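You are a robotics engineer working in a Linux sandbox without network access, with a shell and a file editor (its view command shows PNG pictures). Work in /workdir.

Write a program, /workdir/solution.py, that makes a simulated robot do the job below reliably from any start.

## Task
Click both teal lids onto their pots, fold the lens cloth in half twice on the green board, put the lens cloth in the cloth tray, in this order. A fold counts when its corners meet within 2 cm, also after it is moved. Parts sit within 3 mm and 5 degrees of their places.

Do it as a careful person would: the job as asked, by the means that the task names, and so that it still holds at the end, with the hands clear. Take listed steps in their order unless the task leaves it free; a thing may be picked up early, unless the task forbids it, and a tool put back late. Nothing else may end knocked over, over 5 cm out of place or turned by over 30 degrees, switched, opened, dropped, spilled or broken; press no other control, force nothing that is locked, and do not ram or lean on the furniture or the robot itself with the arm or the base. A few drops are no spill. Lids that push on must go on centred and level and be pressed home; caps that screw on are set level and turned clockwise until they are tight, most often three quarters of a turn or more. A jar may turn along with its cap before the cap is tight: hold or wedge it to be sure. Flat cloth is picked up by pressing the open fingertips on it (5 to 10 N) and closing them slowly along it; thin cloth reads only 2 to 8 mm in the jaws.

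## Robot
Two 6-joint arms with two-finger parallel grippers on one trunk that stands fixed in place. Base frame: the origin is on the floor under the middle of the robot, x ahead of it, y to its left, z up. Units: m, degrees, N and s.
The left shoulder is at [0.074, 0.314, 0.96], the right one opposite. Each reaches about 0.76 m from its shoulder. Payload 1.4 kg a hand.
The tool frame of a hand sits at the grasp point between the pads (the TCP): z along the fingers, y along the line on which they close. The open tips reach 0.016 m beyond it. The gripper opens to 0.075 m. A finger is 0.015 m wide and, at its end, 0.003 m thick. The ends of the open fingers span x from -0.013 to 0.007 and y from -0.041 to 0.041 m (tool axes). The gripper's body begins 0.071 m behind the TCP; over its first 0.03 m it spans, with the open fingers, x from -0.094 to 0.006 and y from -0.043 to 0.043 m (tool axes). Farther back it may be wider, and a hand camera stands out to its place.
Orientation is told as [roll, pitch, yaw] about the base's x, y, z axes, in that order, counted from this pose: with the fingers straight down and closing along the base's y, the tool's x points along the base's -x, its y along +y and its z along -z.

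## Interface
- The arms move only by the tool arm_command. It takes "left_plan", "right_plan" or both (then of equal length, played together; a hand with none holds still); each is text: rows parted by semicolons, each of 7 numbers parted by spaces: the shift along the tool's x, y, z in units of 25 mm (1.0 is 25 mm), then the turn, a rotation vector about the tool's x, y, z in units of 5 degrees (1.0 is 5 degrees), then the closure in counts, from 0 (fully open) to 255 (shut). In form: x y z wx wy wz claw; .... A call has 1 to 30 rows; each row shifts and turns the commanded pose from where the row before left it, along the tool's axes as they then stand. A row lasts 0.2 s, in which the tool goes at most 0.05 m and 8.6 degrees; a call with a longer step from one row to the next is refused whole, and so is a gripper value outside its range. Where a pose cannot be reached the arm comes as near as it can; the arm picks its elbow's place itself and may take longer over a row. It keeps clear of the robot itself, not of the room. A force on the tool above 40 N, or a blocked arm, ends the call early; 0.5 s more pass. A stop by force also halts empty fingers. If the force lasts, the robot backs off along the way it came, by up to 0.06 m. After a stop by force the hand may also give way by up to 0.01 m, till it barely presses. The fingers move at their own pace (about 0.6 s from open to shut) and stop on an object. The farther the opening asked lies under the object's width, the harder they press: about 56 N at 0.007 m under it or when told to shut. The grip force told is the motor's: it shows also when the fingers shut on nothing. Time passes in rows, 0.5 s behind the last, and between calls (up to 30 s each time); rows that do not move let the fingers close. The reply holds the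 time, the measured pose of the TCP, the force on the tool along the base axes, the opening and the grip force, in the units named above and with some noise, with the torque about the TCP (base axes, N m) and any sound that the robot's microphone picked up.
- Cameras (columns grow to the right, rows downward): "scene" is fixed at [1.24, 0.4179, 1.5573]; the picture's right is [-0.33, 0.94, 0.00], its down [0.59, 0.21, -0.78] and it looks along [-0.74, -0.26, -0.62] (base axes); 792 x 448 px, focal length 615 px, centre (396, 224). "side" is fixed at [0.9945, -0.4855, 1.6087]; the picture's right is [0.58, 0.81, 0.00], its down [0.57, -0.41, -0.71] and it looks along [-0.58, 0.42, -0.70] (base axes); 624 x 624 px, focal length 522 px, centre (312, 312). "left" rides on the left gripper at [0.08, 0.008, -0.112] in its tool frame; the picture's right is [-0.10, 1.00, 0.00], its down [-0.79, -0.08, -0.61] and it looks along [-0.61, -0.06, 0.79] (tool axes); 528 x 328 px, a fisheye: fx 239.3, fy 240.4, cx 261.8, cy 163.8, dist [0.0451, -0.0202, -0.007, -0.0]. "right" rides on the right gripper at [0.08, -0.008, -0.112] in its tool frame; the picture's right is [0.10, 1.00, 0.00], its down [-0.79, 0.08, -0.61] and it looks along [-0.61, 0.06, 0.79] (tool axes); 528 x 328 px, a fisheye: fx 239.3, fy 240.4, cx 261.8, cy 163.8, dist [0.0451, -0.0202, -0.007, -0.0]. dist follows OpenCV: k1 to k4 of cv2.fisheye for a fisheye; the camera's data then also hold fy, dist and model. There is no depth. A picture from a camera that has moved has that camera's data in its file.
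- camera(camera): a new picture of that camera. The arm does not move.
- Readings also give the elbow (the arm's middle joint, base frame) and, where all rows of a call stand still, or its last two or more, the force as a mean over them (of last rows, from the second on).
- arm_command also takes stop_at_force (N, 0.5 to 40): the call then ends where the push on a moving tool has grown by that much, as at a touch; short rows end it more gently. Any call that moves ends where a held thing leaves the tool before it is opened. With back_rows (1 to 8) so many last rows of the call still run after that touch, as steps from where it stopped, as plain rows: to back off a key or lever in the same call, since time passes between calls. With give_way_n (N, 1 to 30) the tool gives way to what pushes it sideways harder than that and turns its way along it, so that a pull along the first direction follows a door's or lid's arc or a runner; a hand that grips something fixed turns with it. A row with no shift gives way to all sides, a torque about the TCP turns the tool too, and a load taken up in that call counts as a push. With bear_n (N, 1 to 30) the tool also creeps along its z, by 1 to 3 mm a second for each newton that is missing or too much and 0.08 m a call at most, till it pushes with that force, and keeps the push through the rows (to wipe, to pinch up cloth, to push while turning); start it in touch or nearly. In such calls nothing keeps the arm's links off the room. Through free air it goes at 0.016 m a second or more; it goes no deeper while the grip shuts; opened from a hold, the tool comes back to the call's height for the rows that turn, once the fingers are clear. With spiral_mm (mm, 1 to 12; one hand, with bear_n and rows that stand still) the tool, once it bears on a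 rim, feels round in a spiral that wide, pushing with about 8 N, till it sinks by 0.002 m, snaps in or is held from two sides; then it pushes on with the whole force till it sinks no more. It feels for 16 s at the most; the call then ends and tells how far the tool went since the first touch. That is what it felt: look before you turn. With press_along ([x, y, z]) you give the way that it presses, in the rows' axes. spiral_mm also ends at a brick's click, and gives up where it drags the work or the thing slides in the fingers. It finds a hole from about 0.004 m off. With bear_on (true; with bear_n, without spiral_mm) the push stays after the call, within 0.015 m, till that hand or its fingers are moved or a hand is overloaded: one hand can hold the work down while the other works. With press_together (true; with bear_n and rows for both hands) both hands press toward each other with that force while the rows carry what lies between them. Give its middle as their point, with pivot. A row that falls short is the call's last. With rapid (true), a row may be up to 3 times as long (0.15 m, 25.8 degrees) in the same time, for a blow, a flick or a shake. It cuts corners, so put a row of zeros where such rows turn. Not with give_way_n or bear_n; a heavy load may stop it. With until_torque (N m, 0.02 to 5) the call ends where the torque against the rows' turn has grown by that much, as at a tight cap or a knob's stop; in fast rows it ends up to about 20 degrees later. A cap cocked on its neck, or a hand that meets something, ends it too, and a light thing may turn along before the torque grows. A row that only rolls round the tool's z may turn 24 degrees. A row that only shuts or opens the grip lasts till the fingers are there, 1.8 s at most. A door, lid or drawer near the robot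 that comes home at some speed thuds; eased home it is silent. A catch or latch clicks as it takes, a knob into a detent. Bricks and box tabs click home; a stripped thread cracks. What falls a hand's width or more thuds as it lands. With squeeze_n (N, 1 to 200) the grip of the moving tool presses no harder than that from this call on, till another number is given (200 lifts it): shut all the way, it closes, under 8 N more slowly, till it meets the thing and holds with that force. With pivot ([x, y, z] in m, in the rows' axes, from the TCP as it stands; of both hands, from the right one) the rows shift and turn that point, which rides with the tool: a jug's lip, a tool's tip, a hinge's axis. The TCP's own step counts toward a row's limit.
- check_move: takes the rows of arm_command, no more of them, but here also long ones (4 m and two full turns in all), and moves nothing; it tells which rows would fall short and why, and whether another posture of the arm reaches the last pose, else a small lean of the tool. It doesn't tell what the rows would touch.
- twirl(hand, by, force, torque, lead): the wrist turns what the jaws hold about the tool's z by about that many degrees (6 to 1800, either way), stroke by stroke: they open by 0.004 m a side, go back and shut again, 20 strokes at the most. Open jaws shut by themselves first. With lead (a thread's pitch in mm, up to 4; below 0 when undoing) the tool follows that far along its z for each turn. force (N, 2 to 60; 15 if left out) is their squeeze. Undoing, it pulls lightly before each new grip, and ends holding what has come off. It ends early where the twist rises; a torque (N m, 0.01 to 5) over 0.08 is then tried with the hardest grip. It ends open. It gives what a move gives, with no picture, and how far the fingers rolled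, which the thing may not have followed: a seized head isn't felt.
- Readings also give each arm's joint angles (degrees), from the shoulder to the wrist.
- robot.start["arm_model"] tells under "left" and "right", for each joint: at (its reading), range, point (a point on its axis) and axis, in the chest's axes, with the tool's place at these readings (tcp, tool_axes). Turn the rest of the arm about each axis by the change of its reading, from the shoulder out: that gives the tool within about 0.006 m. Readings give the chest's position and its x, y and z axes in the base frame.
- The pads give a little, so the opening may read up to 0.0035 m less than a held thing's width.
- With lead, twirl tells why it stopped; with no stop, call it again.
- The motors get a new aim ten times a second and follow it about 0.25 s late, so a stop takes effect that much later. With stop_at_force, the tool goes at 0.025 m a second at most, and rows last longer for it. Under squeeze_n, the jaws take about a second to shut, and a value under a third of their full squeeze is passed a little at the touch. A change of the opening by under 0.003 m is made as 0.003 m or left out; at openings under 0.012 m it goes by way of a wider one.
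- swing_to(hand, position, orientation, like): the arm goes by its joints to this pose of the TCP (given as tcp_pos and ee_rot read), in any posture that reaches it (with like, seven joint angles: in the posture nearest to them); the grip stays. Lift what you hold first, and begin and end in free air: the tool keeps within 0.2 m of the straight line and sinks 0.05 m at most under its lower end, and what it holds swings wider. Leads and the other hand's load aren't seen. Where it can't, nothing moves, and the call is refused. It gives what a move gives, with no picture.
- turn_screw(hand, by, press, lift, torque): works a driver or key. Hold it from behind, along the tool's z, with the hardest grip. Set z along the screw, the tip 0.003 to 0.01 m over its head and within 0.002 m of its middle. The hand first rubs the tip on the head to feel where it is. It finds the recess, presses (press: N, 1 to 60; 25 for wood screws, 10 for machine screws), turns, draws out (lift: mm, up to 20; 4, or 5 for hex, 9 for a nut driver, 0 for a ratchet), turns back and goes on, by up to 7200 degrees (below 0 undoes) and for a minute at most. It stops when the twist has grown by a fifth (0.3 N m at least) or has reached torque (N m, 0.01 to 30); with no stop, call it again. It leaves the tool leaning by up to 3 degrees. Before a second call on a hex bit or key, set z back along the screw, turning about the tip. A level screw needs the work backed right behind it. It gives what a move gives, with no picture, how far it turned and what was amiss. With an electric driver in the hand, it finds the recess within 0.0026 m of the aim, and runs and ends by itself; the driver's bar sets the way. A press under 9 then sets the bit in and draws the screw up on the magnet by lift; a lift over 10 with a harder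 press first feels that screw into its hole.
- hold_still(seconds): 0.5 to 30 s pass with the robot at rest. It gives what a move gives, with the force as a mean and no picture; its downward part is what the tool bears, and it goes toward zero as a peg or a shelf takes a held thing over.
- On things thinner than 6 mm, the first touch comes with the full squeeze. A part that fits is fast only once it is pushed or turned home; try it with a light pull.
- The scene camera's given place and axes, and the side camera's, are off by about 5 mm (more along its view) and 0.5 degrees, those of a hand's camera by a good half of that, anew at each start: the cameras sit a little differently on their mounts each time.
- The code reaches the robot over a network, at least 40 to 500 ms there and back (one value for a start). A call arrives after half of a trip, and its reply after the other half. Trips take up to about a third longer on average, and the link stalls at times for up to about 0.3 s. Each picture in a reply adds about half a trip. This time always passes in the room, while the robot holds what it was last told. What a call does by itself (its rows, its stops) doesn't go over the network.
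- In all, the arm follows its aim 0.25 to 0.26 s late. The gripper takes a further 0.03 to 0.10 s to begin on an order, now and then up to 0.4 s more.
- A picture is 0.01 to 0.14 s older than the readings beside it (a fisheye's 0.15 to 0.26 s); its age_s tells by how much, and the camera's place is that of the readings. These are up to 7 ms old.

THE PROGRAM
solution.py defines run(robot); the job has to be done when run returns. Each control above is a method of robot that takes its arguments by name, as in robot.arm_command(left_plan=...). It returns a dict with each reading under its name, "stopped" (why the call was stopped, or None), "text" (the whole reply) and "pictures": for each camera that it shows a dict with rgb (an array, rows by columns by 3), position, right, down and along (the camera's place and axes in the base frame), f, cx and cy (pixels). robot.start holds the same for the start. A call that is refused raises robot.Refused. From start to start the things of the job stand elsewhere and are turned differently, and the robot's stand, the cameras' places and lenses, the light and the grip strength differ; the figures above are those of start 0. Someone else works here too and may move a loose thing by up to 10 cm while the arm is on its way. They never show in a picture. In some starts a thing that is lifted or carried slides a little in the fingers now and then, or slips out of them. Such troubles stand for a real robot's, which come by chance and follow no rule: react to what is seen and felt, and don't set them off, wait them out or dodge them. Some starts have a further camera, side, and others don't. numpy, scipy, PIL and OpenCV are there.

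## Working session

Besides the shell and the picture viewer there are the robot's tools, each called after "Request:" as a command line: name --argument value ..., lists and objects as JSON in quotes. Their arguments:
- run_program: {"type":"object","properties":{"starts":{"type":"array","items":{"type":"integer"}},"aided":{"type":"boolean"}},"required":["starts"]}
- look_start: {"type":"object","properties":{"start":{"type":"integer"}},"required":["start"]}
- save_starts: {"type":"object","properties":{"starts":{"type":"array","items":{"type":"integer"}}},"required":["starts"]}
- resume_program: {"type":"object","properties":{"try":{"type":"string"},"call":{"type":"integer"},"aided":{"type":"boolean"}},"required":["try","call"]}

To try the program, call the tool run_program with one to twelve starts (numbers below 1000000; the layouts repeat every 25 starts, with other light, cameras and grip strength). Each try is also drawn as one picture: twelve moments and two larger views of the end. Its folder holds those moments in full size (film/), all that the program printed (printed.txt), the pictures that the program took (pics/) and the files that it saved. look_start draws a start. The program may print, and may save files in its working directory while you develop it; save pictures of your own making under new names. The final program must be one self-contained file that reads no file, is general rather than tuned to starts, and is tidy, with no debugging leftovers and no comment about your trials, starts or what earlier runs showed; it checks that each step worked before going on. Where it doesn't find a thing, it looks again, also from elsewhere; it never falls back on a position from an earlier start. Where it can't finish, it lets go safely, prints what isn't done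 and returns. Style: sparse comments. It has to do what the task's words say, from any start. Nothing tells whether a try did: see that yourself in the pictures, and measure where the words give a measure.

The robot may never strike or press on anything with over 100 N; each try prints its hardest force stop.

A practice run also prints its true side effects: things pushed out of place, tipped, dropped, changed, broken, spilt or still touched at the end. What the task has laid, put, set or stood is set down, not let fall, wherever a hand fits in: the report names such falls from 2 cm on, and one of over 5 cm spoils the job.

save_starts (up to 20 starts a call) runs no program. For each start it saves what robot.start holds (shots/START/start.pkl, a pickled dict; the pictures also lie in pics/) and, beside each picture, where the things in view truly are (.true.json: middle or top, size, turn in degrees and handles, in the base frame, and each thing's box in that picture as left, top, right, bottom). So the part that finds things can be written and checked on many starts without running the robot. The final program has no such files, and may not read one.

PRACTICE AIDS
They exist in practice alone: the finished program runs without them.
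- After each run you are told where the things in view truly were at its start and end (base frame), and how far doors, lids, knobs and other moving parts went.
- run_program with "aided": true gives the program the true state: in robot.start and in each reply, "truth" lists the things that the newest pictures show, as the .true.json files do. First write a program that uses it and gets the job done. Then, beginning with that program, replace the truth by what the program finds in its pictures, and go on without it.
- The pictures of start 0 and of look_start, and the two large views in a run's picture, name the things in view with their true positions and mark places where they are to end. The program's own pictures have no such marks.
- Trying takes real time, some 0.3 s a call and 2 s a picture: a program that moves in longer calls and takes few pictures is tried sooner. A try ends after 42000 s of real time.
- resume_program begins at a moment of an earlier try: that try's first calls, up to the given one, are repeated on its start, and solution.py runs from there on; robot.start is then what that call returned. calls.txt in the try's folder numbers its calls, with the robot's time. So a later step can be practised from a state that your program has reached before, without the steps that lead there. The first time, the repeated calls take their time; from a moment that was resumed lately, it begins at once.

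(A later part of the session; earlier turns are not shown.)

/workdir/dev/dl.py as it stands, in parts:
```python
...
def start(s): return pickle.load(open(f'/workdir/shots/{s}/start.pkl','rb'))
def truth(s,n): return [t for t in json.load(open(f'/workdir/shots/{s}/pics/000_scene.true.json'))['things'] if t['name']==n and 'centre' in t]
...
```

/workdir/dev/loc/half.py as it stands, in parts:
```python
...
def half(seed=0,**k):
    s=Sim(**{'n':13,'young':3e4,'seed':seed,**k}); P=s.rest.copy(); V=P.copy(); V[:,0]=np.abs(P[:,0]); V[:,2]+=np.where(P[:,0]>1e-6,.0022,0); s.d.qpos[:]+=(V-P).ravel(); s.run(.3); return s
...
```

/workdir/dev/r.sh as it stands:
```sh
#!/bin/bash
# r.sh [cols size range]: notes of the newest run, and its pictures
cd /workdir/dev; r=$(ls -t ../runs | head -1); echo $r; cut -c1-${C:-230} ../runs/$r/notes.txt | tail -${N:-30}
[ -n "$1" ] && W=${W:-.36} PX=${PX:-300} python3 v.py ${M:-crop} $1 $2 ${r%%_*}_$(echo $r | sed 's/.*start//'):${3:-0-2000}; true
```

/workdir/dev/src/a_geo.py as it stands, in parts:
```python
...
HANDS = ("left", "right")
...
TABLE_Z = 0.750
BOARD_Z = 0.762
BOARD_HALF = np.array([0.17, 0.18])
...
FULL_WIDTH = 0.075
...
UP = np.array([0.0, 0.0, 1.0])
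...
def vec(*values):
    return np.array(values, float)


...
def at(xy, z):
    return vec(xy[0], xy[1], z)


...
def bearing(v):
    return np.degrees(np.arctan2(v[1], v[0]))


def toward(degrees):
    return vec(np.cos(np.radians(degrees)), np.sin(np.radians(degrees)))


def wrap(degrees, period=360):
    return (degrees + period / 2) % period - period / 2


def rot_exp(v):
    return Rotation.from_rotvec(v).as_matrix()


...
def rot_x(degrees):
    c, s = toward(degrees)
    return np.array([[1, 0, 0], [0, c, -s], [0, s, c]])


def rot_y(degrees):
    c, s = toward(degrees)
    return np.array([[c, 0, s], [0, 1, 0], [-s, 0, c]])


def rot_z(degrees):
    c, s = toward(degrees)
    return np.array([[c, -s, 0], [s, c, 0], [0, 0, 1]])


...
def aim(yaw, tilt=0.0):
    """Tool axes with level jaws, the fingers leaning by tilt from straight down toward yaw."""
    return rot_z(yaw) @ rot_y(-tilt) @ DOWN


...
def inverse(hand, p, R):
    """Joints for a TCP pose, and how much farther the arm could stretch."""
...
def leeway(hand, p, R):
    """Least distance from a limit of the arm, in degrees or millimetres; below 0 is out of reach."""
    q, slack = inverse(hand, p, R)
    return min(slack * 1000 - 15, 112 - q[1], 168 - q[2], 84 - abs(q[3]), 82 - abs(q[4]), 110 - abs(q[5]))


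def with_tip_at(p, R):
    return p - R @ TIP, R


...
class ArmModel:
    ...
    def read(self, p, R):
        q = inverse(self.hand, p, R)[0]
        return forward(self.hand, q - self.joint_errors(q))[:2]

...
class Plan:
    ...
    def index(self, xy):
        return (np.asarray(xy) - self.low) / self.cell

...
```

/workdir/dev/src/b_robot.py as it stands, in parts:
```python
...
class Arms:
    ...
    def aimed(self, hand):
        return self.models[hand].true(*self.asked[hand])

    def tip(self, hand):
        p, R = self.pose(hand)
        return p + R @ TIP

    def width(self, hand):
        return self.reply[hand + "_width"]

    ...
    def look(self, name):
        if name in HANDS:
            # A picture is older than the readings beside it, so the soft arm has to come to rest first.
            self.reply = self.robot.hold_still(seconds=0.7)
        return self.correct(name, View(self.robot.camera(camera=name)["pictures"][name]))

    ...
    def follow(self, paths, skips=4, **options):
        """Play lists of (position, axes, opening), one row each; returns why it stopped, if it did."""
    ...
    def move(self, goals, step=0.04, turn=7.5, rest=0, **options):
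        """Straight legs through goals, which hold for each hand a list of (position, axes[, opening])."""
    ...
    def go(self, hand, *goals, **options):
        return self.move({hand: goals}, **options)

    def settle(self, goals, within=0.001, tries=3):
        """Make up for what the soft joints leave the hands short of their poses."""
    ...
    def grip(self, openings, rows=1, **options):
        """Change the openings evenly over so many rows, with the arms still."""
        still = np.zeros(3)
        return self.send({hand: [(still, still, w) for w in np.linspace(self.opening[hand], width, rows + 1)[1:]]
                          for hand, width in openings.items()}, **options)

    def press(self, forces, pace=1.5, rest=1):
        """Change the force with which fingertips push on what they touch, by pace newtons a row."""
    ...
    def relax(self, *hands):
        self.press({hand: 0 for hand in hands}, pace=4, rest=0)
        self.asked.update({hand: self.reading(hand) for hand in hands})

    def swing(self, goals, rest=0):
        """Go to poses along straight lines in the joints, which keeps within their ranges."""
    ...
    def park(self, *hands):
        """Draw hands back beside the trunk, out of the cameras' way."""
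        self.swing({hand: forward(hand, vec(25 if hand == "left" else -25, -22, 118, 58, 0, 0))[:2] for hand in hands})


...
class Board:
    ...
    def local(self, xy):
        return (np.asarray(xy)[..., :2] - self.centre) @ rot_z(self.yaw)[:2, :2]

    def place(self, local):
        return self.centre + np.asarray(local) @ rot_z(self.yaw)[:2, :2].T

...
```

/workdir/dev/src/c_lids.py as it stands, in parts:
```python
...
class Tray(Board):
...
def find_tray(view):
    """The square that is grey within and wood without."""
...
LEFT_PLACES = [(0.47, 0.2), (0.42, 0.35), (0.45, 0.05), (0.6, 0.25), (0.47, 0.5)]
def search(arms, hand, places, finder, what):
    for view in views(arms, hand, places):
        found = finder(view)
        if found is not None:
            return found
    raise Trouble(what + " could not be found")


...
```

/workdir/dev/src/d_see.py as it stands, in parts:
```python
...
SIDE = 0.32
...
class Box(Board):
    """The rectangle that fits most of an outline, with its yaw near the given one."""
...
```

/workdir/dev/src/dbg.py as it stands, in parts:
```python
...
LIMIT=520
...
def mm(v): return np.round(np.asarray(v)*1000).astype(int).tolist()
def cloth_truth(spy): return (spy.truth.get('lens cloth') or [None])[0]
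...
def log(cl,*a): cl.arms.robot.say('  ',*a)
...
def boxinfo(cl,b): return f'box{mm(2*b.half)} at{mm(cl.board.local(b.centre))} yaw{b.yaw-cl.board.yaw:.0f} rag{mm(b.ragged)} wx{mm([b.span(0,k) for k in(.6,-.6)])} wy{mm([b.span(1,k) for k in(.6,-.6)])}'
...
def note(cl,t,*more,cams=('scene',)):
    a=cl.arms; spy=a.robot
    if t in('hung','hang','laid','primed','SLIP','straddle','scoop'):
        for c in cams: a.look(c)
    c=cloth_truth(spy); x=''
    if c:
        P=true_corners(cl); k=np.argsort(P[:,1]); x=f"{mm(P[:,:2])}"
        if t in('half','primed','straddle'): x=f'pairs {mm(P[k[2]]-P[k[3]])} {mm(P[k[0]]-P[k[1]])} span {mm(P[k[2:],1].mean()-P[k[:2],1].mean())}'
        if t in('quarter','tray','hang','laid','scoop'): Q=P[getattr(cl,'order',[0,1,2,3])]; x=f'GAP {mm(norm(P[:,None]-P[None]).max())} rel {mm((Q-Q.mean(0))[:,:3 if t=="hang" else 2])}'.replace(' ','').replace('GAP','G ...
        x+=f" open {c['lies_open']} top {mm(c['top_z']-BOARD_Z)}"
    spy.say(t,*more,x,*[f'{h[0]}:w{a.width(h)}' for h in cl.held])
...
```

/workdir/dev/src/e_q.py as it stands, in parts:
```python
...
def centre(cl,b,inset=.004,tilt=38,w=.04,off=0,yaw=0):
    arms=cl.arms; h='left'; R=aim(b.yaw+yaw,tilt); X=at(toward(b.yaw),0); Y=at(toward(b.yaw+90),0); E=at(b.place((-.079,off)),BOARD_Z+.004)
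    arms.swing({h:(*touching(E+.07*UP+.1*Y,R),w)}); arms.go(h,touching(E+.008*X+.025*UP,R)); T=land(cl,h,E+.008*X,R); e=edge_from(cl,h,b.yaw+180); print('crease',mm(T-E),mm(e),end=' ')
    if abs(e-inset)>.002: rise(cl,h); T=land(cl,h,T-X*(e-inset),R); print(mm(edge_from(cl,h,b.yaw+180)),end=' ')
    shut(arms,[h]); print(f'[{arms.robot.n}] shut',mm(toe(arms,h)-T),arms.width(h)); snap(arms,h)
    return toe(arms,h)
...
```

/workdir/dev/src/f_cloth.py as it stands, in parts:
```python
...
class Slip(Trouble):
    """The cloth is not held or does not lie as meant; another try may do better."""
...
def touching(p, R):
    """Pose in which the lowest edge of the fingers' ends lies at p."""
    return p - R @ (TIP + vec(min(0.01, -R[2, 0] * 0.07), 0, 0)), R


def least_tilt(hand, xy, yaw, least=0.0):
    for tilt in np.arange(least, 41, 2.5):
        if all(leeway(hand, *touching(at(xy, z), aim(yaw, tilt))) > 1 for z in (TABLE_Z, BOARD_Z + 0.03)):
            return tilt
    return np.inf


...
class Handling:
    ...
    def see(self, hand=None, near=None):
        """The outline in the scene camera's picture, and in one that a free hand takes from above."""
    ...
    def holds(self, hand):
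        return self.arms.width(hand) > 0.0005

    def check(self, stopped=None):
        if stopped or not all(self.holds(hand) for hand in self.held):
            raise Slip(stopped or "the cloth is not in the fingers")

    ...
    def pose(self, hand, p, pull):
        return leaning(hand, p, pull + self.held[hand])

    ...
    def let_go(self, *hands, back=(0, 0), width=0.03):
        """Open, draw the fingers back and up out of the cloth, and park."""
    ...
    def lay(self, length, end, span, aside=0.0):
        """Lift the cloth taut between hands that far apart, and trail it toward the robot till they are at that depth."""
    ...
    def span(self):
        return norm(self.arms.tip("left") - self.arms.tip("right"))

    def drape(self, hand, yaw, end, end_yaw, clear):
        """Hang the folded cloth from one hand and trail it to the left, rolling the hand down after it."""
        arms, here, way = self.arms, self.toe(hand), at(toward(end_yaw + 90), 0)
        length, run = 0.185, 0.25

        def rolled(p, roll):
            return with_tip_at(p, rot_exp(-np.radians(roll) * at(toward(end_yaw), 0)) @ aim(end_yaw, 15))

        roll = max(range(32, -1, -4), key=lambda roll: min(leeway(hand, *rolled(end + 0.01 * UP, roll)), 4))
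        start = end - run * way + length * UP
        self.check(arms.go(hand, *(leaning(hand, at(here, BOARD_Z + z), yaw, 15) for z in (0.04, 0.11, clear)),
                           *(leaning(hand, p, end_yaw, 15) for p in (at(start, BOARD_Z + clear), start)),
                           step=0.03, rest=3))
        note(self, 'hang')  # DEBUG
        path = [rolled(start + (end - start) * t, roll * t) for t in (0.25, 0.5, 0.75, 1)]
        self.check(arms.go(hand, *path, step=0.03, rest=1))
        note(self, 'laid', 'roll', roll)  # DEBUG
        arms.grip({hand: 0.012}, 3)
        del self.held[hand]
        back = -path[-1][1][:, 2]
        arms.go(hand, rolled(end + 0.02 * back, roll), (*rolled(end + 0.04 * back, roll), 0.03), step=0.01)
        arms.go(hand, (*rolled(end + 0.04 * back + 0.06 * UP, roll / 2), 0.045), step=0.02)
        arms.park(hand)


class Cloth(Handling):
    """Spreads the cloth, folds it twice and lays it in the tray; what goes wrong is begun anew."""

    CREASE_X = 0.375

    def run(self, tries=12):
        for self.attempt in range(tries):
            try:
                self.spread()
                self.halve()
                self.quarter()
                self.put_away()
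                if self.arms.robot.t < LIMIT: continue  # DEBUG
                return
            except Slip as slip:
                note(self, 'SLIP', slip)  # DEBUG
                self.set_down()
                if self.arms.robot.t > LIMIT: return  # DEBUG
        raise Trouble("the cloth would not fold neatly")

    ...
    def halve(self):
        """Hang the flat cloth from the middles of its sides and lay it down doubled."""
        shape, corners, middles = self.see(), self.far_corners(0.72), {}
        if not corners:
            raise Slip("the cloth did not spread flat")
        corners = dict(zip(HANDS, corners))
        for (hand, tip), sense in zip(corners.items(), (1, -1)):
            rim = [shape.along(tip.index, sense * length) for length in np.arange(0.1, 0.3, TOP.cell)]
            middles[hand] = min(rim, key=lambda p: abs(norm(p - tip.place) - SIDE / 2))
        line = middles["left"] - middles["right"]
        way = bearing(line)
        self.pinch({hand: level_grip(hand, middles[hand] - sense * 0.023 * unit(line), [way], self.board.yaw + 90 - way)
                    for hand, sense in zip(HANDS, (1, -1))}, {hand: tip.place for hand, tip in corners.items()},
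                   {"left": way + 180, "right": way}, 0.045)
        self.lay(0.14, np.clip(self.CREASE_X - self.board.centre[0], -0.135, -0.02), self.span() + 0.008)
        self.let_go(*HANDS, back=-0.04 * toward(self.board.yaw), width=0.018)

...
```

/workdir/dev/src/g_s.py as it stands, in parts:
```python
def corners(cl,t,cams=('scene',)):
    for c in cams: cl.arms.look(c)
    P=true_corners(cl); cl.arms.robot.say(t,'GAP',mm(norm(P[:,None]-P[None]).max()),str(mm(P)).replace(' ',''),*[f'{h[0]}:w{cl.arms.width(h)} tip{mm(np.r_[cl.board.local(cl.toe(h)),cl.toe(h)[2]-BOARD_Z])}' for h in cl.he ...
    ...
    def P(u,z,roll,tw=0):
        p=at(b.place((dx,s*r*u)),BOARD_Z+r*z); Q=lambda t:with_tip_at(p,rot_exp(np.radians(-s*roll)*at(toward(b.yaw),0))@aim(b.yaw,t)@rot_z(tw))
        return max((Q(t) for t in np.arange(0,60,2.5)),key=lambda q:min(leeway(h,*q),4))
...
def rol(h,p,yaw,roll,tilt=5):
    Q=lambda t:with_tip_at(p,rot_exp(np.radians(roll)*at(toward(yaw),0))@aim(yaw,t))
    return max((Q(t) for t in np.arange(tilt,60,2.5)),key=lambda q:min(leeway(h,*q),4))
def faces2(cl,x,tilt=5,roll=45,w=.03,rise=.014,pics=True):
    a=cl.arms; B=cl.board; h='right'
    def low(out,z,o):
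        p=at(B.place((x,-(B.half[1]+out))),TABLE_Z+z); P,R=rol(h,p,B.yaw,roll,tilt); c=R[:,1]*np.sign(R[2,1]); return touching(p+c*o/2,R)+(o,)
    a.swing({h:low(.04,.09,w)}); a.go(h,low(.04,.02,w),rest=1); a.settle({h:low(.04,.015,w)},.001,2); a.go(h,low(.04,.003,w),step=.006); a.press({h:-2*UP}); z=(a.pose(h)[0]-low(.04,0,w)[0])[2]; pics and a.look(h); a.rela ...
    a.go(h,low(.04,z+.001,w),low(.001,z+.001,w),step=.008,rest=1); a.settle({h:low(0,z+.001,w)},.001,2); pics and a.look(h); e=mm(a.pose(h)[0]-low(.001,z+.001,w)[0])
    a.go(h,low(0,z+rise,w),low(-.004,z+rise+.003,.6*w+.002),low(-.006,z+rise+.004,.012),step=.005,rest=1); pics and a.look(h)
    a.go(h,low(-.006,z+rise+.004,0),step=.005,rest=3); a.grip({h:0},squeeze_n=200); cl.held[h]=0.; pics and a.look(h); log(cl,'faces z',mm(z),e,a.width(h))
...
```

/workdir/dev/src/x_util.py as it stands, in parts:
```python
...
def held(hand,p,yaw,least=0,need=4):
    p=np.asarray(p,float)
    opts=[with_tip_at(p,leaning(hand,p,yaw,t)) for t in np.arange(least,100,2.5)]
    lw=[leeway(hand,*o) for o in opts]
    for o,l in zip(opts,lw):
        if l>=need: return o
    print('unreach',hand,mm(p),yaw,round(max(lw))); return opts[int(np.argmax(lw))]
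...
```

```bash
cd /workdir/dev; cat > t52.py <<'EOF'
exec(open('dl.py').read())
import itertools
def poses(c,yaw,turn,lean,tR=20,tL=78,back=0):
    F=rot_z(yaw)@rot_x(lean)@rot_y(-turn)
    r=(c+F@vec(0,0,.062),F@aim(0,tR)); l=(c+F@vec(.062+back,0,0),F@aim(180,tL))
    return with_tip_at(*r),with_tip_at(*l)
for turn,tR,tL in ((0,20,78),(0,15,78),(0,20,72),(10,15,70),(60,20,78),(70,15,78)):
    out=[]
    for x,y,z,yaw in itertools.product((.38,.42,.46),np.arange(-.2,.21,.05),(.89,.91,.93),range(70,131,10)):
        m=[]
        for back in ((0,.08) if turn<20 else (0,)):
            r,l=poses(vec(x,y,z),yaw,turn,0,tR,tL,back); m+=[leeway('right',*r),leeway('left',*l)]
        out.append((round(float(min(m)),1),x,round(float(y),2),z,yaw,inverse('right',*r)[0].round().tolist(),inverse('left',*l)[0].round().tolist()))
    print(turn,tR,tL); 
    for z in (.89,.91,.93): print('  ',max(o for o in out if o[3]==z))
EOF
python3 t52.py
```

```text
0 20 78
   (16.6, 0.38, -0.15, 0.89, 90, [21.0, 14.0, 91.0, 67.0, 19.0, -67.0], [-23.0, 24.0, 132.0, -37.0, -64.0, 26.0])
   (12.9, 0.38, -0.2, 0.91, 80, [14.0, 9.0, 92.0, 70.0, 18.0, -65.0], [-27.0, 32.0, 109.0, -15.0, -69.0, 34.0])
   (9.1, 0.38, -0.2, 0.93, 80, [14.0, 10.0, 87.0, 75.0, 18.0, -65.0], [-27.0, 29.0, 108.0, -11.0, -69.0, 34.0])
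0 15 78
   (14.4, 0.38, -0.15, 0.89, 90, [24.0, 15.0, 89.0, 70.0, 14.0, -65.0], [-23.0, 24.0, 132.0, -37.0, -64.0, 26.0])
   (11.4, 0.38, -0.2, 0.91, 80, [16.0, 11.0, 89.0, 73.0, 13.0, -63.0], [-27.0, 32.0, 109.0, -15.0, -69.0, 34.0])
   (7.8, 0.38, -0.15, 0.93, 80, [24.0, 15.0, 80.0, 76.0, 12.0, -55.0], [-21.0, 26.0, 109.0, 3.0, -74.0, 47.0])
0 20 72
   (17.5, 0.38, -0.2, 0.89, 80, [14.0, 9.0, 97.0, 66.0, 18.0, -65.0], [-28.0, 33.0, 105.0, -2.0, -64.0, 43.0])
   (13.7, 0.38, -0.2, 0.91, 80, [14.0, 9.0, 92.0, 70.0, 18.0, -65.0], [-28.0, 31.0, 104.0, 1.0, -64.0, 43.0])
   (11.2, 0.38, -0.15, 0.93, 80, [22.0, 12.0, 84.0, 73.0, 17.0, -57.0], [-22.0, 26.0, 104.0, 17.0, -68.0, 55.0])
10 15 70
   (23.5, 0.38, -0.2, 0.89, 70, [10.0, 4.0, 104.0, 59.0, 22.0, -58.0], [-30.0, 45.0, 66.0, 52.0, -59.0, 71.0])
   (22.0, 0.38, -0.05, 0.91, 80, [33.0, 17.0, 84.0, 61.0, 18.0, -44.0], [-12.0, 24.0, 94.0, 58.0, -60.0, 86.0])
   (18.0, 0.38, -0.05, 0.93, 80, [33.0, 17.0, 79.0, 66.0, 18.0, -44.0], [-12.0, 23.0, 91.0, 62.0, -60.0, 86.0])
60 20 78
   (18.1, 0.38, 0.1, 0.89, 90, [28.0, 23.0, 128.0, -40.0, 60.0, -18.0], [-25.0, 16.0, 90.0, 66.0, -16.0, 64.0])
   (15.8, 0.38, 0.15, 0.91, 100, [32.0, 30.0, 109.0, -24.0, 66.0, -23.0], [-18.0, 10.0, 93.0, 68.0, -16.0, 61.0])
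   (11.2, 0.38, 0.15, 0.93, 100, [32.0, 27.0, 107.0, -20.0, 66.0, -23.0], [-18.0, 10.0, 89.0, 73.0, -16.0, 61.0])
70 15 78
   (13.5, 0.38, 0.2, 0.89, 100, [36.0, 42.0, 106.0, -47.0, 63.0, -10.0], [-16.0, 12.0, 94.0, 71.0, -7.0, 63.0])
   (8.9, 0.38, 0.2, 0.91, 100, [36.0, 39.0, 106.0, -43.0, 63.0, -10.0], [-16.0, 12.0, 89.0, 75.0, -7.0, 63.0])
   (5.6, 0.38, 0.2, 0.93, 110, [35.0, 42.0, 91.0, -24.0, 74.0, -18.0], [-17.0, 12.0, 85.0, 78.0, -6.0, 53.0])
```

```bash
cd /workdir/dev; cat >> src/g_s.py <<'EOF'
def hand_over(cl,tR=20,tL=78,pics=('scene','side')):
    a=cl.arms
    def F(yaw,turn): return rot_z(yaw)@rot_y(-turn)
    right=lambda c,f,back=0:with_tip_at(c+f@vec(0,0,.062)-back*(f@aim(0,tR))[:,2],f@aim(0,tR))
    left=lambda c,f,back=0:with_tip_at(c+f@vec(.06,0,0)-back*(f@aim(180,tL))[:,2],f@aim(180,tL))
    c,f=vec(.39,-.15,.9),F(85,0)
    a.go('right',right(c,f),step=.03,rest=2); a.settle({'right':right(c,f)},.002)
    a.swing({'left':(*left(c,f,.13),.075)}); a.go('left',left(c,f,.07),rest=1); a.settle({'left':left(c,f,.07)},.002); corners(cl,'before',pics+('left',))
    a.go('left',left(c,f),step=.015,rest=1); a.settle({'left':left(c,f)},.002); corners(cl,'around',pics+('left',)); log(cl,mm(a.pose('left')[0]-left(c,f)[0]))
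    a.grip({'left':0},5,squeeze_n=200); cl.held['left']=0.; corners(cl,'both',('left',))
    C=vec(.39,.08,.93); G=[(c+(C-c)*t,F(85+7*t,60*t),.008*min(1,3*t)) for t in np.linspace(.2,1,5)]
    a.move({'right':[right(p,g,-s/2) for p,g,s in G],'left':[left(p,g,-s/2) for p,g,s in G]},step=.025,rest=1); corners(cl,'diamond',pics)
    a.grip({'right':.025},2); del cl.held['right']; a.go('right',right(C,G[-1][1],.07),step=.02); a.park('right'); corners(cl,'released',pics)
    a.go('left',hold(a.tip('left')+.01*UP,92,25,tL),step=.02,rest=2); corners(cl,'left hang',pics)
def hold(p,yaw,roll,tL=78):
    Q=lambda r:with_tip_at(p,rot_z(yaw)@rot_x(-r)@aim(180,tL-90))
    return max((Q(r) for r in np.arange(roll,85,2.5)),key=lambda q:min(leeway('left',*q),4))
def lay3(cl,T,pics=('scene',)):
    a=cl.arms; h='left'; P=lambda x,z,r:hold(at(T.place((x,0)),T.floor+z),T.yaw+90,r)
    a.go(h,P(.1,.23,25),P(.15,.17,20),step=.03,rest=2); a.settle({h:P(.15,.16,20)},.002); corners(cl,'over tray',pics)
    a.go(h,P(.09,.135,20),P(0,.06,25),step=.02,rest=1); corners(cl,'half',pics)
    a.go(h,P(-.062,.028,35),P(-.062,.014,35),step=.015,rest=1); corners(cl,'laid',pics+(h,))
    a.grip({h:.014},3); del cl.held[h]; p,R=a.aimed(h); corners(cl,'open',(h,))
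    a.go(h,(p-.03*R[:,2],R),step=.01); a.go(h,(p-.03*R[:,2]+.06*UP,R,.04),step=.02); a.park(h); corners(cl,'done',()); b=Box(cl.see(h).rim,T.yaw); note(cl,'tray',boxinfo(cl,b),mm(T.local(b.centre)))
def p3(cl,tilt=20):
    a=cl.arms; B=cl.board; h='right'; T=search(a,'left',LEFT_PLACES[::-1],find_tray,'tray'); b=Box(cl.see(h).rim,B.yaw)
    E=B.local(b.place((0,-b.half[1]))); log(cl,'overhang',mm(-E[1]-B.half[1]))
    faces2(cl,E[0],tilt,w=.045,pics=False); here=a.tip(h); Y=at(toward(B.yaw+90),0)
    a.go(h,*[rol(h,here+dz*UP+dy*Y,B.yaw,r,tilt) for dz,dy,r in((.03,0,40),(.09,.02,25),(.16,.06,10),(.19,.07,0))],step=.025,rest=2); corners(cl,'hang',())
    hand_over(cl,tilt); lay3(cl,T)
EOF
./x 'p3(cl)' g_s.py
```

```text
built
```

Request:
resume_program --try "127_start24" --call 233 --aided true

```text
start 24: the program ran to its end; ended at 523 s after 68 calls; force stops 0; side effects: none; picture: runs/128_start24/film.png
truly, at the start (base frame, m): lens pad holder middle [0.57, 0.094, 0.774], turned 37.0 degrees; teal lid middle [0.449, 0.153, 0.756], turned -80.0 degrees; teal lid middle [0.442, 0.064, 0.756], turned -69.0 degrees; lens cloth middle [0.465, -0.514, 0.769], its own corners [[0.581, -0.49, 0.755], [0.527, -0.573, 0.752], [0.473, -0.557, 0.779], [0.388, -0.417, 0.751]], 30% lying open; green board top [0.526, -0.183, 0.762], turned -90.0 degrees; cloth tray top [0.461, 0.348, 0.754], turned -83.0 degrees; cloth tray middle [0.461, 0.348, 0.76], turned -83.0 degrees; green board middle [0.526, -0.183, 0.756], turned -90.0 degrees; memory chip middle [0.654, 0.494, 0.757], turned -90.0 degrees; microchip middle [0.654, 0.546, 0.757], turned -90.0 degrees
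truly, at the end (base frame, m): lens pad holder middle [0.57, 0.094, 0.774], turned 37.0 degrees; teal lid middle [0.449, 0.153, 0.756], turned -80.0 degrees; teal lid middle [0.442, 0.064, 0.756], turned -69.0 degrees; lens cloth middle [0.464, 0.353, 0.758], its own corners [[0.39, 0.39, 0.755], [0.386, 0.422, 0.755], [0.385, 0.427, 0.755], [0.39, 0.423, 0.756]], 26% lying open; green board top [0.526, -0.183, 0.762], turned -90.0 degrees; cloth tray top [0.461, 0.348, 0.754], turned -83.0 degrees; cloth tray middle [0.461, 0.348, 0.76], turned -83.0 degrees; memory chip middle [0.654, 0.494, 0.757], turned -90.0 degrees; chip tray middle [0.67, 0.52, 0.753], turned -90.0 degrees; microchip middle [0.654, 0.546, 0.757], turned -90.0 degrees; memory chip middle [0.686, 0.52, 0.757], turned -90.0 degrees; power resistor middle [0.63, 0.655, 0.758], turned -84.0 degrees; green board middle [0.526, -0.183, 0.756], turned -90.0 degrees; power resistor middle [0.68, 0.655, 0.758], turned -90.0 degrees; antistatic bag middle [0.38, -0.76, 0.761], turned -100.0 degrees
truly, parts that move: chip programmer write button slides from 0 (shut) to 2 (open) mm: -0 at the start, -0 to -0 on the way, -0 at the end
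```

```bash
cd /workdir/dev; W=.45 ./r.sh 6 260 20-200
```

```text
128_start24
[6] t435    overhang 14
[19] t454    faces z 4 [-1, 2, -1] 0.0038
[20] t457 hang GAP 18 [[30,-106,62],[28,-107,58],[30,-107,53],[25,-122,56]] r:w0.0037 tip[-57, -101, 192]
[29] t469 before GAP 24 [[-143,105,65],[-139,103,61],[-136,105,56],[-121,99,59]] r:w0.0038 tip[-154, 32, 196]
[35] t474 around GAP 24 [[-143,105,65],[-139,103,61],[-136,105,56],[-121,99,59]] r:w0.0038 tip[-154, 32, 197]
[35] t474    [1, -2, 1]
[38] t478 both GAP 16 [[-150,107,66],[-149,103,60],[-149,107,55],[-136,104,60]] r:w0.0038 tip[-154, 32, 197] l:w0.0026 tip[-147, 102, 129]
[41] t481 diamond GAP 11 [[-153,358,177],[-152,358,171],[-152,365,171],[-146,359,168]] r:w0.0038 tip[-150, 221, 192] l:w0.0026 tip[-157, 309, 213]
[46] t493 released GAP 24 [[-155,358,180],[-153,359,173],[-153,366,173],[-133,355,170]] l:w0.0026 tip[-157, 309, 213]
[49] t496 left hang GAP 34 [[-174,358,212],[-175,362,209],[-177,366,212],[-143,366,209]] l:w0.0025 tip[-157, 309, 228]
[52] t501 over tray GAP 50 [[43,605,143],[52,617,137],[49,621,140],[87,627,138]] l:w0.0025 tip[82, 565, 153]
[54] t504 half GAP 33 [[-84,580,22],[-84,606,23],[-83,612,28],[-74,610,33]] l:w0.0025 tip[-67, 547, 46]
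[58] t508 laid GAP 34 [[-141,572,-6],[-145,599,-7],[-145,606,-2],[-140,603,0]] l:w0.0025 tip[-125, 541, 14]
[61] t511 open GAP 36 [[-141,572,-7],[-145,602,-7],[-146,608,-7],[-141,604,-5]]
[64] t517 done GAP 37 [[-141,572,-7],[-145,604,-7],[-146,609,-7],[-141,605,-6]]
[68] t523 tray box[155, 158] at[-63, 544] yaw3 rag11 wx[154, 153] wy[170, 156] [3, 6] GAP 37 rel[[2,-25],[-2,6],[-3,11],[2,8]] open 0.26 top 14
```

View /workdir/dev/s1.png

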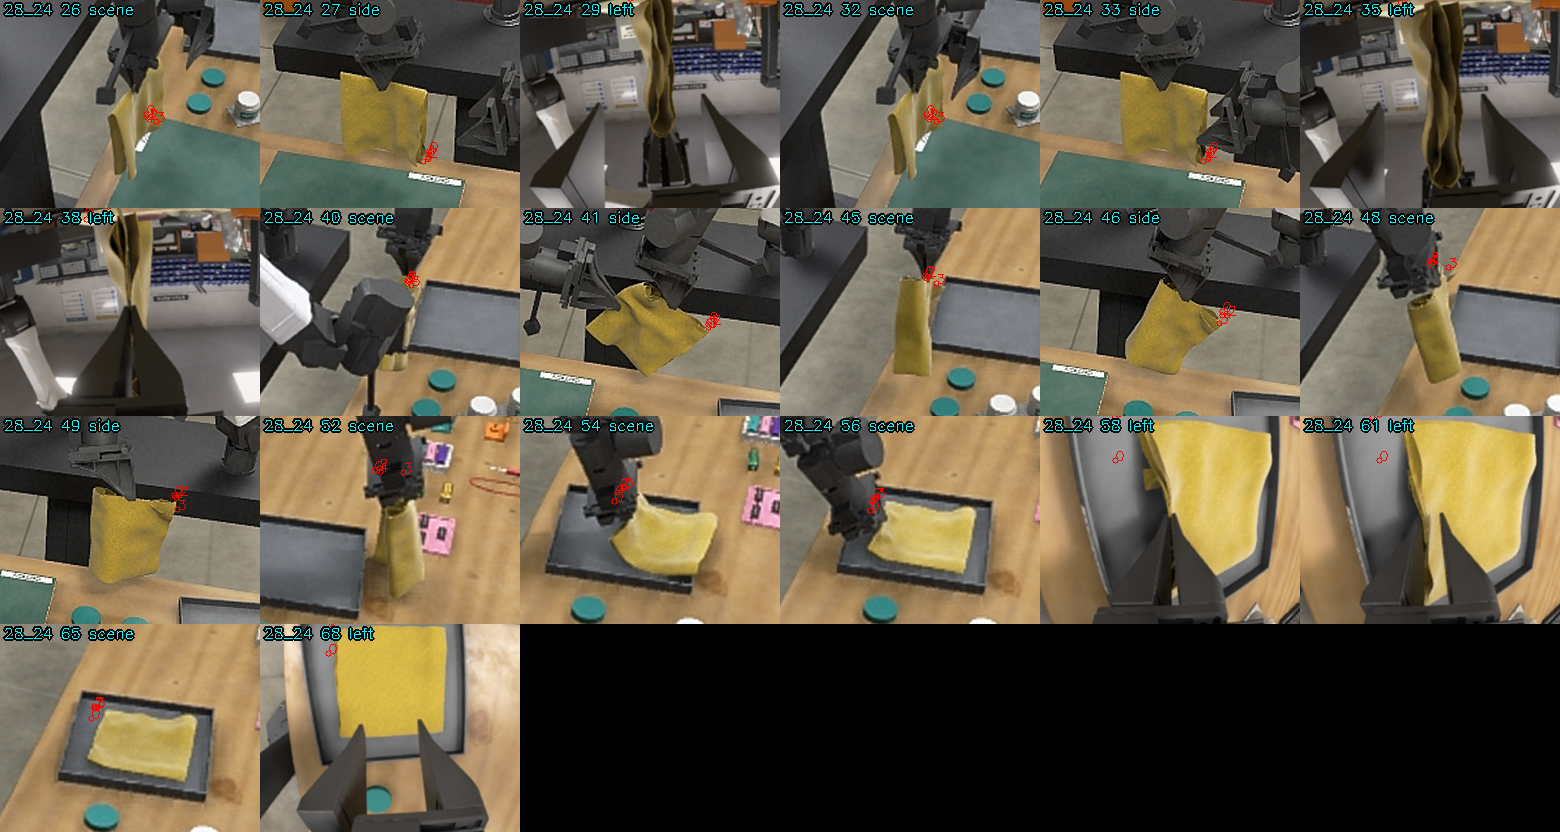

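```bash
cd /workdir/dev; cat >> src/g_s.py <<'EOF'
def lay4(cl,T,s=1,pics=('scene',),r0=20,r1=0,y=0):
    a=cl.arms; h='left'; cl.held[h]=0.; P=lambda x,z,r:hold(at(T.place((-s*x,y)),T.floor+z),T.yaw+90,r)
    a.go(h,P(.1,.23,25),P(.14,.17,r0),step=.03,rest=2); a.settle({h:P(.14,.16,r0)},.002); corners(cl,'over tray',pics)
    a.go(h,P(.09,.135,r0),P(0,.06,r1),step=.02,rest=1); corners(cl,'half',pics)
    a.go(h,P(-.05,.028,r1),P(-.055,.016,r1),step=.015,rest=1); corners(cl,'laid',pics+(h,))
    p,R=a.aimed(h); X=at(toward(T.yaw),0)*s; a.follow({h:[(p+X*w/2,R,w) for w in (.01,.02,.03,.04,.05)]}); del cl.held[h]; p,R=a.aimed(h); corners(cl,'open',(h,))
    a.go(h,(p-.03*R[:,2],R),step=.01); a.go(h,(p-.03*R[:,2]+.06*UP,R),step=.02); a.park(h); corners(cl,'done',()); b=Box(cl.see(h).rim,T.yaw); note(cl,'tray',boxinfo(cl,b),mm(T.local(b.centre)))
EOF
./x 'lay4(cl,Tray((.461,.348),7))' g_s.py
```

```text
built
```

Request:
resume_program --try "128_start24" --call 282 --aided true

```text
start 24: the program ran to its end; ended at 524 s after 20 calls; force stops 0; side effects: none; picture: runs/129_start24/film.png
truly, at the start (base frame, m): lens pad holder middle [0.57, 0.094, 0.774], turned 37.0 degrees; teal lid middle [0.449, 0.153, 0.756], turned -80.0 degrees; teal lid middle [0.442, 0.064, 0.756], turned -69.0 degrees; lens cloth middle [0.465, -0.514, 0.769], its own corners [[0.581, -0.49, 0.755], [0.527, -0.573, 0.752], [0.473, -0.557, 0.779], [0.388, -0.417, 0.751]], 30% lying open; green board top [0.526, -0.183, 0.762], turned -90.0 degrees; cloth tray top [0.461, 0.348, 0.754], turned -83.0 degrees; cloth tray middle [0.461, 0.348, 0.76], turned -83.0 degrees; green board middle [0.526, -0.183, 0.756], turned -90.0 degrees; memory chip middle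 [0.654, 0.494, 0.757], turned -90.0 degrees; microchip middle [0.654, 0.546, 0.757], turned -90.0 degrees
truly, at the end (base frame, m): lens pad holder middle [0.57, 0.094, 0.774], turned 37.0 degrees; teal lid middle [0.449, 0.153, 0.756], turned -80.0 degrees; teal lid middle [0.442, 0.064, 0.756], turned -69.0 degrees; lens cloth middle [0.444, 0.352, 0.76], its own corners [[0.499, 0.433, 0.759], [0.498, 0.438, 0.758], [0.501, 0.443, 0.757], [0.503, 0.437, 0.756]], 25% lying open; green board top [0.526, -0.183, 0.762], turned -90.0 degrees; cloth tray top [0.461, 0.348, 0.754], turned -83.0 degrees; cloth tray middle [0.461, 0.348, 0.76], turned -83.0 degrees; memory chip middle [0.654, 0.494, 0.757], turned -90.0 degrees; chip tray middle [0.67, 0.52, 0.753], turned -90.0 degrees; microchip middle [0.654, 0.546, 0.757], turned -90.0 degrees; memory chip middle [0.686, 0.52, 0.757], turned -90.0 degrees; green board middle [0.526, -0.183, 0.756], turned -90.0 degrees; power resistor middle [0.63, 0.655, 0.758], turned -84.0 degrees; antistatic bag middle [0.38, -0.76, 0.761], turned -100.0 degrees; power resistor middle [0.68, 0.655, 0.758], turned -90.0 degrees
```

```bash
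cd /workdir/dev; W=.4 ./r.sh 4 300
```

```text
129_start24
[4] t501 over tray GAP 43 [[-265,570,145],[-262,577,139],[-265,579,141],[-228,591,138]] l:w0.0025 tip[-227, 530, 155]
[6] t504 half GAP 42 [[-100,602,48],[-100,608,46],[-102,614,49],[-70,602,23]] l:w0.0026 tip[-86, 548, 54]
[10] t508 laid GAP 9 [[-34,614,5],[-35,618,4],[-32,623,6],[-29,617,3]] l:w0.0026 tip[-31, 557, 15]
[13] t511 open GAP 10 [[-33,616,-3],[-34,621,-4],[-31,626,-5],[-29,620,-6]]
[16] t518 done GAP 10 [[-33,616,-3],[-34,621,-4],[-31,626,-5],[-29,620,-6]]
[20] t523 tray box[159, 149] at[-93, 540] yaw9 rag7 wx[157, 159] wy[156, 138] [-6, 1] GAP 10 rel[[-1,-5],[-2,0],[1,5],[3,-1]] open 0.25 top 18
```

View /workdir/dev/s1.png

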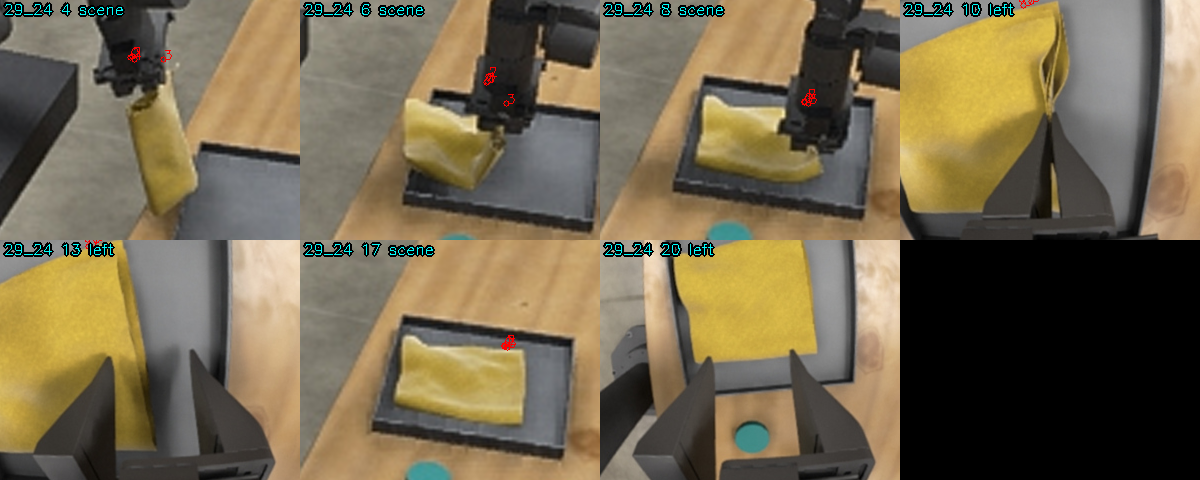

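```bash
cd /workdir/dev; cp src/f_cloth.py src/f_old6.py; python3 - <<'EOF'
s=open('src/f_cloth.py').read()
i=s.index('    def drape(self'); j=s.index('class Cloth(Handling)')
s=s[:i]+'''    def at_edge(self, x, out, z, opening, tilt):
        """Pose of the right hand, rolled to the left, with its lower fingertip that far out from the board's right edge."""
        p = at(self.board.place((x, -BOARD_HALF[1] - out)), TABLE_Z + z)
        R = rolled(p, self.board.yaw, 45, tilt)[1]
        return (*touching(p + R[:, 1] * np.sign(R[2, 1]) * opening / 2, R), opening)

    def take_faces(self, x, width, tilt):
        """Bring one finger under what juts over the board's right edge, and close the other on top of it."""
        arms, hand = self.arms, "right"

        def pose(out, z, opening=width):
            return self.at_edge(x, out, z, opening, tilt)

        self.check(arms.swing({hand: pose(0.04, 0.09)}) or arms.go(hand, pose(0.04, 0.02), rest=1))
        arms.settle({hand: pose(0.04, 0.015)}, 0.001, 2)
        arms.go(hand, pose(0.04, 0.003), step=0.006)
        arms.press({hand: -2 * UP})
        z = (arms.pose(hand)[0] - pose(0.04, 0)[0])[2] + 0.001
        arms.relax(hand)
        arms.go(hand, pose(0.04, z), pose(0.001, z), step=0.008, rest=1)
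        arms.settle({hand: pose(0, z)}, 0.001, 2)
        off = mm(arms.pose(hand)[0] - pose(0, z)[0]); arms.look(hand)  # DEBUG
        arms.go(hand, pose(0, z + 0.013), pose(-0.004, z + 0.016, 0.6 * width), pose(-0.006, z + 0.017, 0.012),
                pose(-0.006, z + 0.017, 0), step=0.005, rest=3)
        arms.grip({hand: 0.0}, squeeze_n=200)
        log(self, 'faces z', mm(z), off, 'w', arms.width(hand)); arms.look(hand)  # DEBUG
        if not self.holds(hand):
            raise Slip("the fingers did not get under the cloth")
        self.held[hand] = 0.0

    def slip_out(self, hand):
        """Open a flat grip and draw the fingers back along themselves."""
        self.arms.grip({hand: 0.012}, 3)
        del self.held[hand]
        p, R = self.arms.aimed(hand)
        self.arms.go(hand, (p - 0.03 * R[:, 2], R), step=0.01)


'''+s[j:]
i=s.index('        self.lay(0.14, np.clip(self.CREASE_X')
s=s[:i]+'''        span, depth = self.span() + 0.008, max(self.CREASE_X - self.board.centre[0], -0.14)
        aside = SIDE / 2 - BOARD_HALF[1] - self.OVERHANG
        for _ in range(3):
            self.lay(0.14, depth, span, aside)
            box = Box(self.see().rim, self.board.yaw)
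            excess = SIDE / 2 - BOARD_HALF[1] - self.board.local(box.centre)[1] - self.OVERHANG
            note(self, 'layed', 'excess', mm(excess), boxinfo(self, box))  # DEBUG
            if abs(excess) < 0.003:
                break
            aside += np.clip(excess, -0.015, 0.015)
        self.let_go(*HANDS, back=-0.04 * toward(self.board.yaw), width=0.018)

    def jutting(self, box):
        """Depth of the middle of a box's right end, and how far that juts over the board's edge."""
        x, y = self.board.local(box.place((0, -box.half[1])))
        return x, -y - BOARD_HALF[1]

    def quarter(self):
        """Take the doubled cloth's right end, draw it out till its middle juts over the edge, and turn it back."""
        arms, hand, board = self.arms, "right", self.board
        box = Box(self.see(hand).rim, board.yaw)
        x, jut = self.jutting(box)
        note(self, 'half', boxinfo(self, box), 'jut', mm(jut))  # DEBUG
        if np.abs(2 * box.half - (SIDE / 2, SIDE)).max() > 0.018 or box.ragged > 0.012:
            raise Slip("the first fold is uneven")
        self.take_faces(x, 0.03, 5)
        half, (aside, reach) = box.half[1], box.local(arms.tip(hand)) * (1, -1)
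        end, tip = box.place((0, half)), at(arms.tip(hand), BOARD_Z + 0.02)
        for spare in (0.015, 0):
            draw = board.local(end)[1] + BOARD_HALF[1] + self.OVERHANG + 0.002 - SIDE / 2 - spare
            tip = tip - max(draw, 0) * at(toward(board.yaw + 90), 0)
            self.check(arms.go(hand, rolled(tip, board.yaw, 45, 5), step=0.02, rest=1))
            arms.settle({hand: rolled(tip, board.yaw, 45, 5)}, 0.002, 1)
            rim = self.see().rim
            box = Box(rim[board.local(rim)[:, 1] > 0.02 - BOARD_HALF[1]], board.yaw)
            end = box.place((0, box.half[1]))
            log(self, 'drawn', mm(board.local(end)), round(box.yaw - board.yaw), mm(2 * box.half[0]), mm(box.ragged))  # DEBUG
        fold = Board(end - half * toward(box.yaw + 90), box.yaw)
        path = [rolled(at(fold.place((aside, y * reach)), BOARD_Z + z * reach), box.yaw, roll, 0) for y, z, roll in (
            (-0.85, 0.25, 45), (-0.62, 0.52, 35), (-0.35, 0.82, 20), (0, 0.98, 0),
            (0.35, 0.9, -8), (0.58, 0.55, -15), (0.84, 0.27, -30), (1, 0.13, -45))]
        self.check(arms.go(hand, *path, step=0.02, rest=1))
        note(self, 'laid', 'off', mm(fold.local(arms.tip(hand)) - (aside, reach)), 'reach', mm(reach))  # DEBUG
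        self.slip_out(hand)
        arms.go(hand, (*rolled(arms.tip(hand) + 0.07 * UP, box.yaw, -20, 10), 0.04), step=0.02)
        arms.park(hand)

    # ------------------------------------------------------------ putting away

    def hand_over(self):
        """The left hand takes the hanging cloth by its open side, and both hands turn that side upward."""
        arms = self.arms

        def grips(part, back=0.0):
            middle, axes = vec(0.39, -0.15, 0.9) + part * vec(0, 0.23, 0.03), rot_z(85 + 7 * part) @ rot_y(-60 * part)
            return {hand: with_tip_at(middle + axes @ (place - back * R[:, 2]), axes @ R) for hand, place, R in (
                ("left", vec(0.06, 0, -self.low), aim(180, 78)), ("right", vec(0, 0, 0.062), aim(0, 20)))}

        self.check(arms.go("right", grips(0)["right"], step=0.03, rest=2))
        arms.settle({"right": grips(0)["right"]}, 0.002)
        self.check(arms.swing({"left": (*grips(0, 0.13)["left"], FULL_WIDTH)}))
        for back in (0.07, 0):
            self.check(arms.go("left", grips(0, back)["left"], step=0.02, rest=1))
            arms.settle({"left": grips(0, back)["left"]}, 0.002)
        note(self, 'hang', cams=['left'])  # DEBUG
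        arms.grip({"left": 0.0}, 5, squeeze_n=200)
        self.held["left"] = 0.0
        self.check()
        arms.look('left')  # DEBUG
        turn = [grips(part, -0.004) for part in np.linspace(0.2, 1, 5)]
        self.check(arms.move({hand: [step[hand] for step in turn] for hand in HANDS}, step=0.025, rest=1))
        arms.grip({"right": 0.025}, 2)
        del self.held["right"]
        self.check(arms.go("right", grips(1, 0.07)["right"], step=0.02))
        arms.park("right")

    def lay_in(self, tray):
        """Trail the hanging cloth outward into the tray; with upright fingers its corners do not droop."""
        arms, hand = self.arms, "left"

        def pose(x, height, lean):
            return upright(at(tray.place((x, 0)), tray.floor + height), tray.yaw, lean)

        self.check(arms.go(hand, upright(arms.tip(hand) + 0.01 * UP, 0, 25), step=0.02))
        for leg in ([(-0.08, 0.23, 25), (-0.12, 0.16, 20)], [(-0.09, 0.135, 20), (0, 0.06, 0)], [(0.055, 0.028, 0)]):
            self.check(arms.go(hand, *(pose(*point) for point in leg), step=0.025, rest=1))
            arms.settle({hand: pose(*leg[-1])}, 0.003, 2)
            note(self, 'hang')  # DEBUG
        arms.go(hand, pose(0.06, 0.016, 0), step=0.01, rest=1)
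        note(self, 'laid', mm(tray.local(arms.tip(hand))), cams=[hand])  # DEBUG
        p, R = arms.aimed(hand)
        arms.follow({hand: [(p + at(toward(tray.yaw), 0) * w / 2, R, w) for w in (0.01, 0.02, 0.03, 0.04, 0.05)]})
        del self.held[hand]
        p, R = arms.aimed(hand)
        arms.go(hand, (p + 0.03 * UP, R), upright(arms.tip(hand) + 0.1 * UP, tray.yaw, 10), step=0.015)

    def put_away(self):
        arms, board = self.arms, self.board
        tray = search(arms, "left", LEFT_PLACES[::-1], find_tray, "the cloth tray")
        arms.swing({"left": upright(at(tray.centre, 0.93), tray.yaw, 10)})  # DEBUG
        near = find_tray(arms.look("left")); T = vec(*arms.robot.truth['cloth tray'][0]['centre'][:2]); log(self, 'tray by scene', mm(tray.centre - T), 'by hand', near and mm(near.centre - T))  # DEBUG
        arms.park("left")
        box = Box(self.see("right").rim, board.yaw)
        x, jut = self.jutting(box)
        note(self, 'quarter', boxinfo(self, box), 'jut', mm(jut))  # DEBUG
        if np.abs(2 * box.half - SIDE / 2).max() > 0.018 or box.ragged > 0.01:
            raise Slip("the second fold is uneven")
        self.take_faces(x, 0.045, 20)
        here, inward = arms.tip("right"), at(toward(board.yaw + 90), 0)
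        self.check(arms.go("right", *(rolled(here + z * UP + y * inward, board.yaw, roll, 20) for y, z, roll in (
            (0, 0.03, 40), (0.02, 0.09, 25), (0.06, 0.16, 10), (0.07, 0.19, 0))), step=0.025))
        self.hand_over()
        self.lay_in(tray)
        arms.park("left")
        box = Box(self.see("left").rim, tray.yaw)
        note(self, 'tray', boxinfo(self, box), 'in tray', mm(tray.local(box.centre)), 'truly', mm(tray.local(cloth_truth(arms.robot)['centre'])))  # DEBUG
        arms.park("left")
'''
s=s.replace("    CREASE_X = 0.375\n","    CREASE_X, OVERHANG = 0.375, 0.011\n    low = 0.0\n")
s=s.replace('''def least_tilt(''','''def rolled(p, yaw, roll, tilt):
    """Pose of the right hand with the fingers leaning left of that yaw by roll, and forward as far as reach asks."""
    turn = rot_exp(np.radians(roll) * at(toward(yaw), 0))
    return max((with_tip_at(p, turn @ aim(yaw, t)) for t in np.arange(tilt, 60, 2.5)),
               key=lambda pose: min(leeway("right", *pose), 4))


def upright(p, way, lean):
    """Pose of the left hand with the jaws closing along that bearing, turned and leaning along it as reach asks."""
    poses = [(with_tip_at(p, rot_z(way + turn) @ rot_y(-lean - more) @ aim(-90, -12)), turn + more)
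             for turn in range(0, 41, 5) for more in range(0, 61, 3)]
    return max(poses, key=lambda pose: 100 * min(leeway("left", *pose[0]), 4) - pose[1])[0]


def least_tilt(''',1)
s=s.replace("                if self.arms.robot.t < LIMIT: continue  # DEBUG\n","")
open('src/f_cloth.py','w').write(s)
d=open('src/dbg.py').read()
d=d.replace("if t in('half','primed','straddle')","if t in('half','layed')")
open('src/dbg.py','w').write(d)
EOF
cat >> src/dbg.py <<'EOF'
def guarded(f):
    import traceback
    try: f()
    except Exception: open('notes.txt','a').write('[0] t0 CRASH '+traceback.format_exc()[-600:].replace('\n',' | ')+'\n')
EOF
cat > t53.py <<'EOF'
import os; os.environ['MODS']='a_geo b_robot c_lids d_see f_cloth'
exec(open('dl.py').read())
print(np.abs(upright(vec(.4,.3,.9),2,25)[1]-rot_z(92)@rot_x(-25)@aim(180,-12)).max(), [ (j['range']) for j in start(0)['arm_model']['left']['joints']] if 'joints' in start(0)['arm_model']['left'] else start(0)['arm_model']['left'].keys())
for s in range(25):
    t=[t for t in truth(s,'cloth tray')][-1]; T=Tray(t['centre'][:2],wrap(t['yaw'],90)); o=[]
    for x,z,l in ((-.08,.23,25),(-.12,.16,20),(0,.06,0),(.06,.016,0)):
        p,R=upright(at(T.place((x,0)),T.floor+z),T.yaw,l); o.append((round(leeway('left',p,R)),round(wrap(bearing(R[:,1])-T.yaw)),round(np.degrees(np.arcsin(R[:,2]@at(toward(T.yaw),0))))))
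    print(s,*o)
EOF
python3 t53.py
```

```text
2.0122792321330962e-16 dict_keys(['at', 'range', 'point', 'axis', 'slides', 'tcp', 'tool_axes'])
0 (8, 20, 19) (5, 20, 14) (9, 15, -3) (7, 10, -2)
1 (8, 5, 23) (5, 5, 18) (7, 0, 0) (8, 0, 0)
2 (11, 0, 24) (10, 0, 20) (13, 0, 0) (13, 0, 6)
3 (8, 15, 20) (10, 20, 14) (5, 5, -1) (8, 5, -1)
4 (9, 10, 22) (5, 10, 17) (5, 0, 0) (7, 0, 0)
5 (29, 0, 24) (30, 0, 20) (26, 0, 0) (25, 0, 0)
6 (25, 0, 24) (26, 0, 20) (23, 0, 0) (23, 0, 0)
7 (9, 5, 23) (7, 5, 18) (8, 0, 0) (9, 0, 3)
8 (12, 0, 24) (10, 0, 20) (14, 0, 0) (15, 0, 0)
9 (10, 0, 24) (8, 0, 20) (13, 0, 0) (13, 0, 0)
10 (4, 15, 20) (6, 20, 14) (5, 10, -2) (8, 10, -2)
11 (15, 0, 24) (15, 0, 20) (17, 0, 0) (17, 0, 0)
12 (9, 5, 23) (7, 5, 18) (8, 0, 0) (10, 0, 0)
13 (22, 0, 24) (22, 0, 20) (21, 0, 0) (17, 0, 0)
14 (9, 10, 22) (5, 10, 17) (9, 5, -1) (6, 0, 0)
15 (11, 0, 24) (10, 0, 20) (13, 0, 0) (14, 0, 3)
16 (28, 0, 24) (29, 0, 20) (25, 0, 0) (24, 0, 0)
17 (29, 0, 24) (30, 0, 20) (18, 0, 0) (10, 0, 9)
18 (7, 5, 23) (4, 5, 18) (5, 0, 0) (7, 0, 0)
19 (30, 0, 24) (29, 0, 20) (26, 0, 0) (25, 0, 0)
20 (10, 0, 24) (9, 0, 20) (13, 0, 0) (14, 0, 0)
21 (24, 0, 24) (24, 0, 20) (19, 0, 0) (11, 0, 9)
22 (20, 0, 24) (20, 0, 20) (20, 0, 0) (20, 0, 0)
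23 (20, 0, 24) (20, 0, 20) (20, 0, 0) (20, 0, 0)
24 (32, 0, 24) (38, 0, 20) (31, 0, 0) (27, 0, 0)
```

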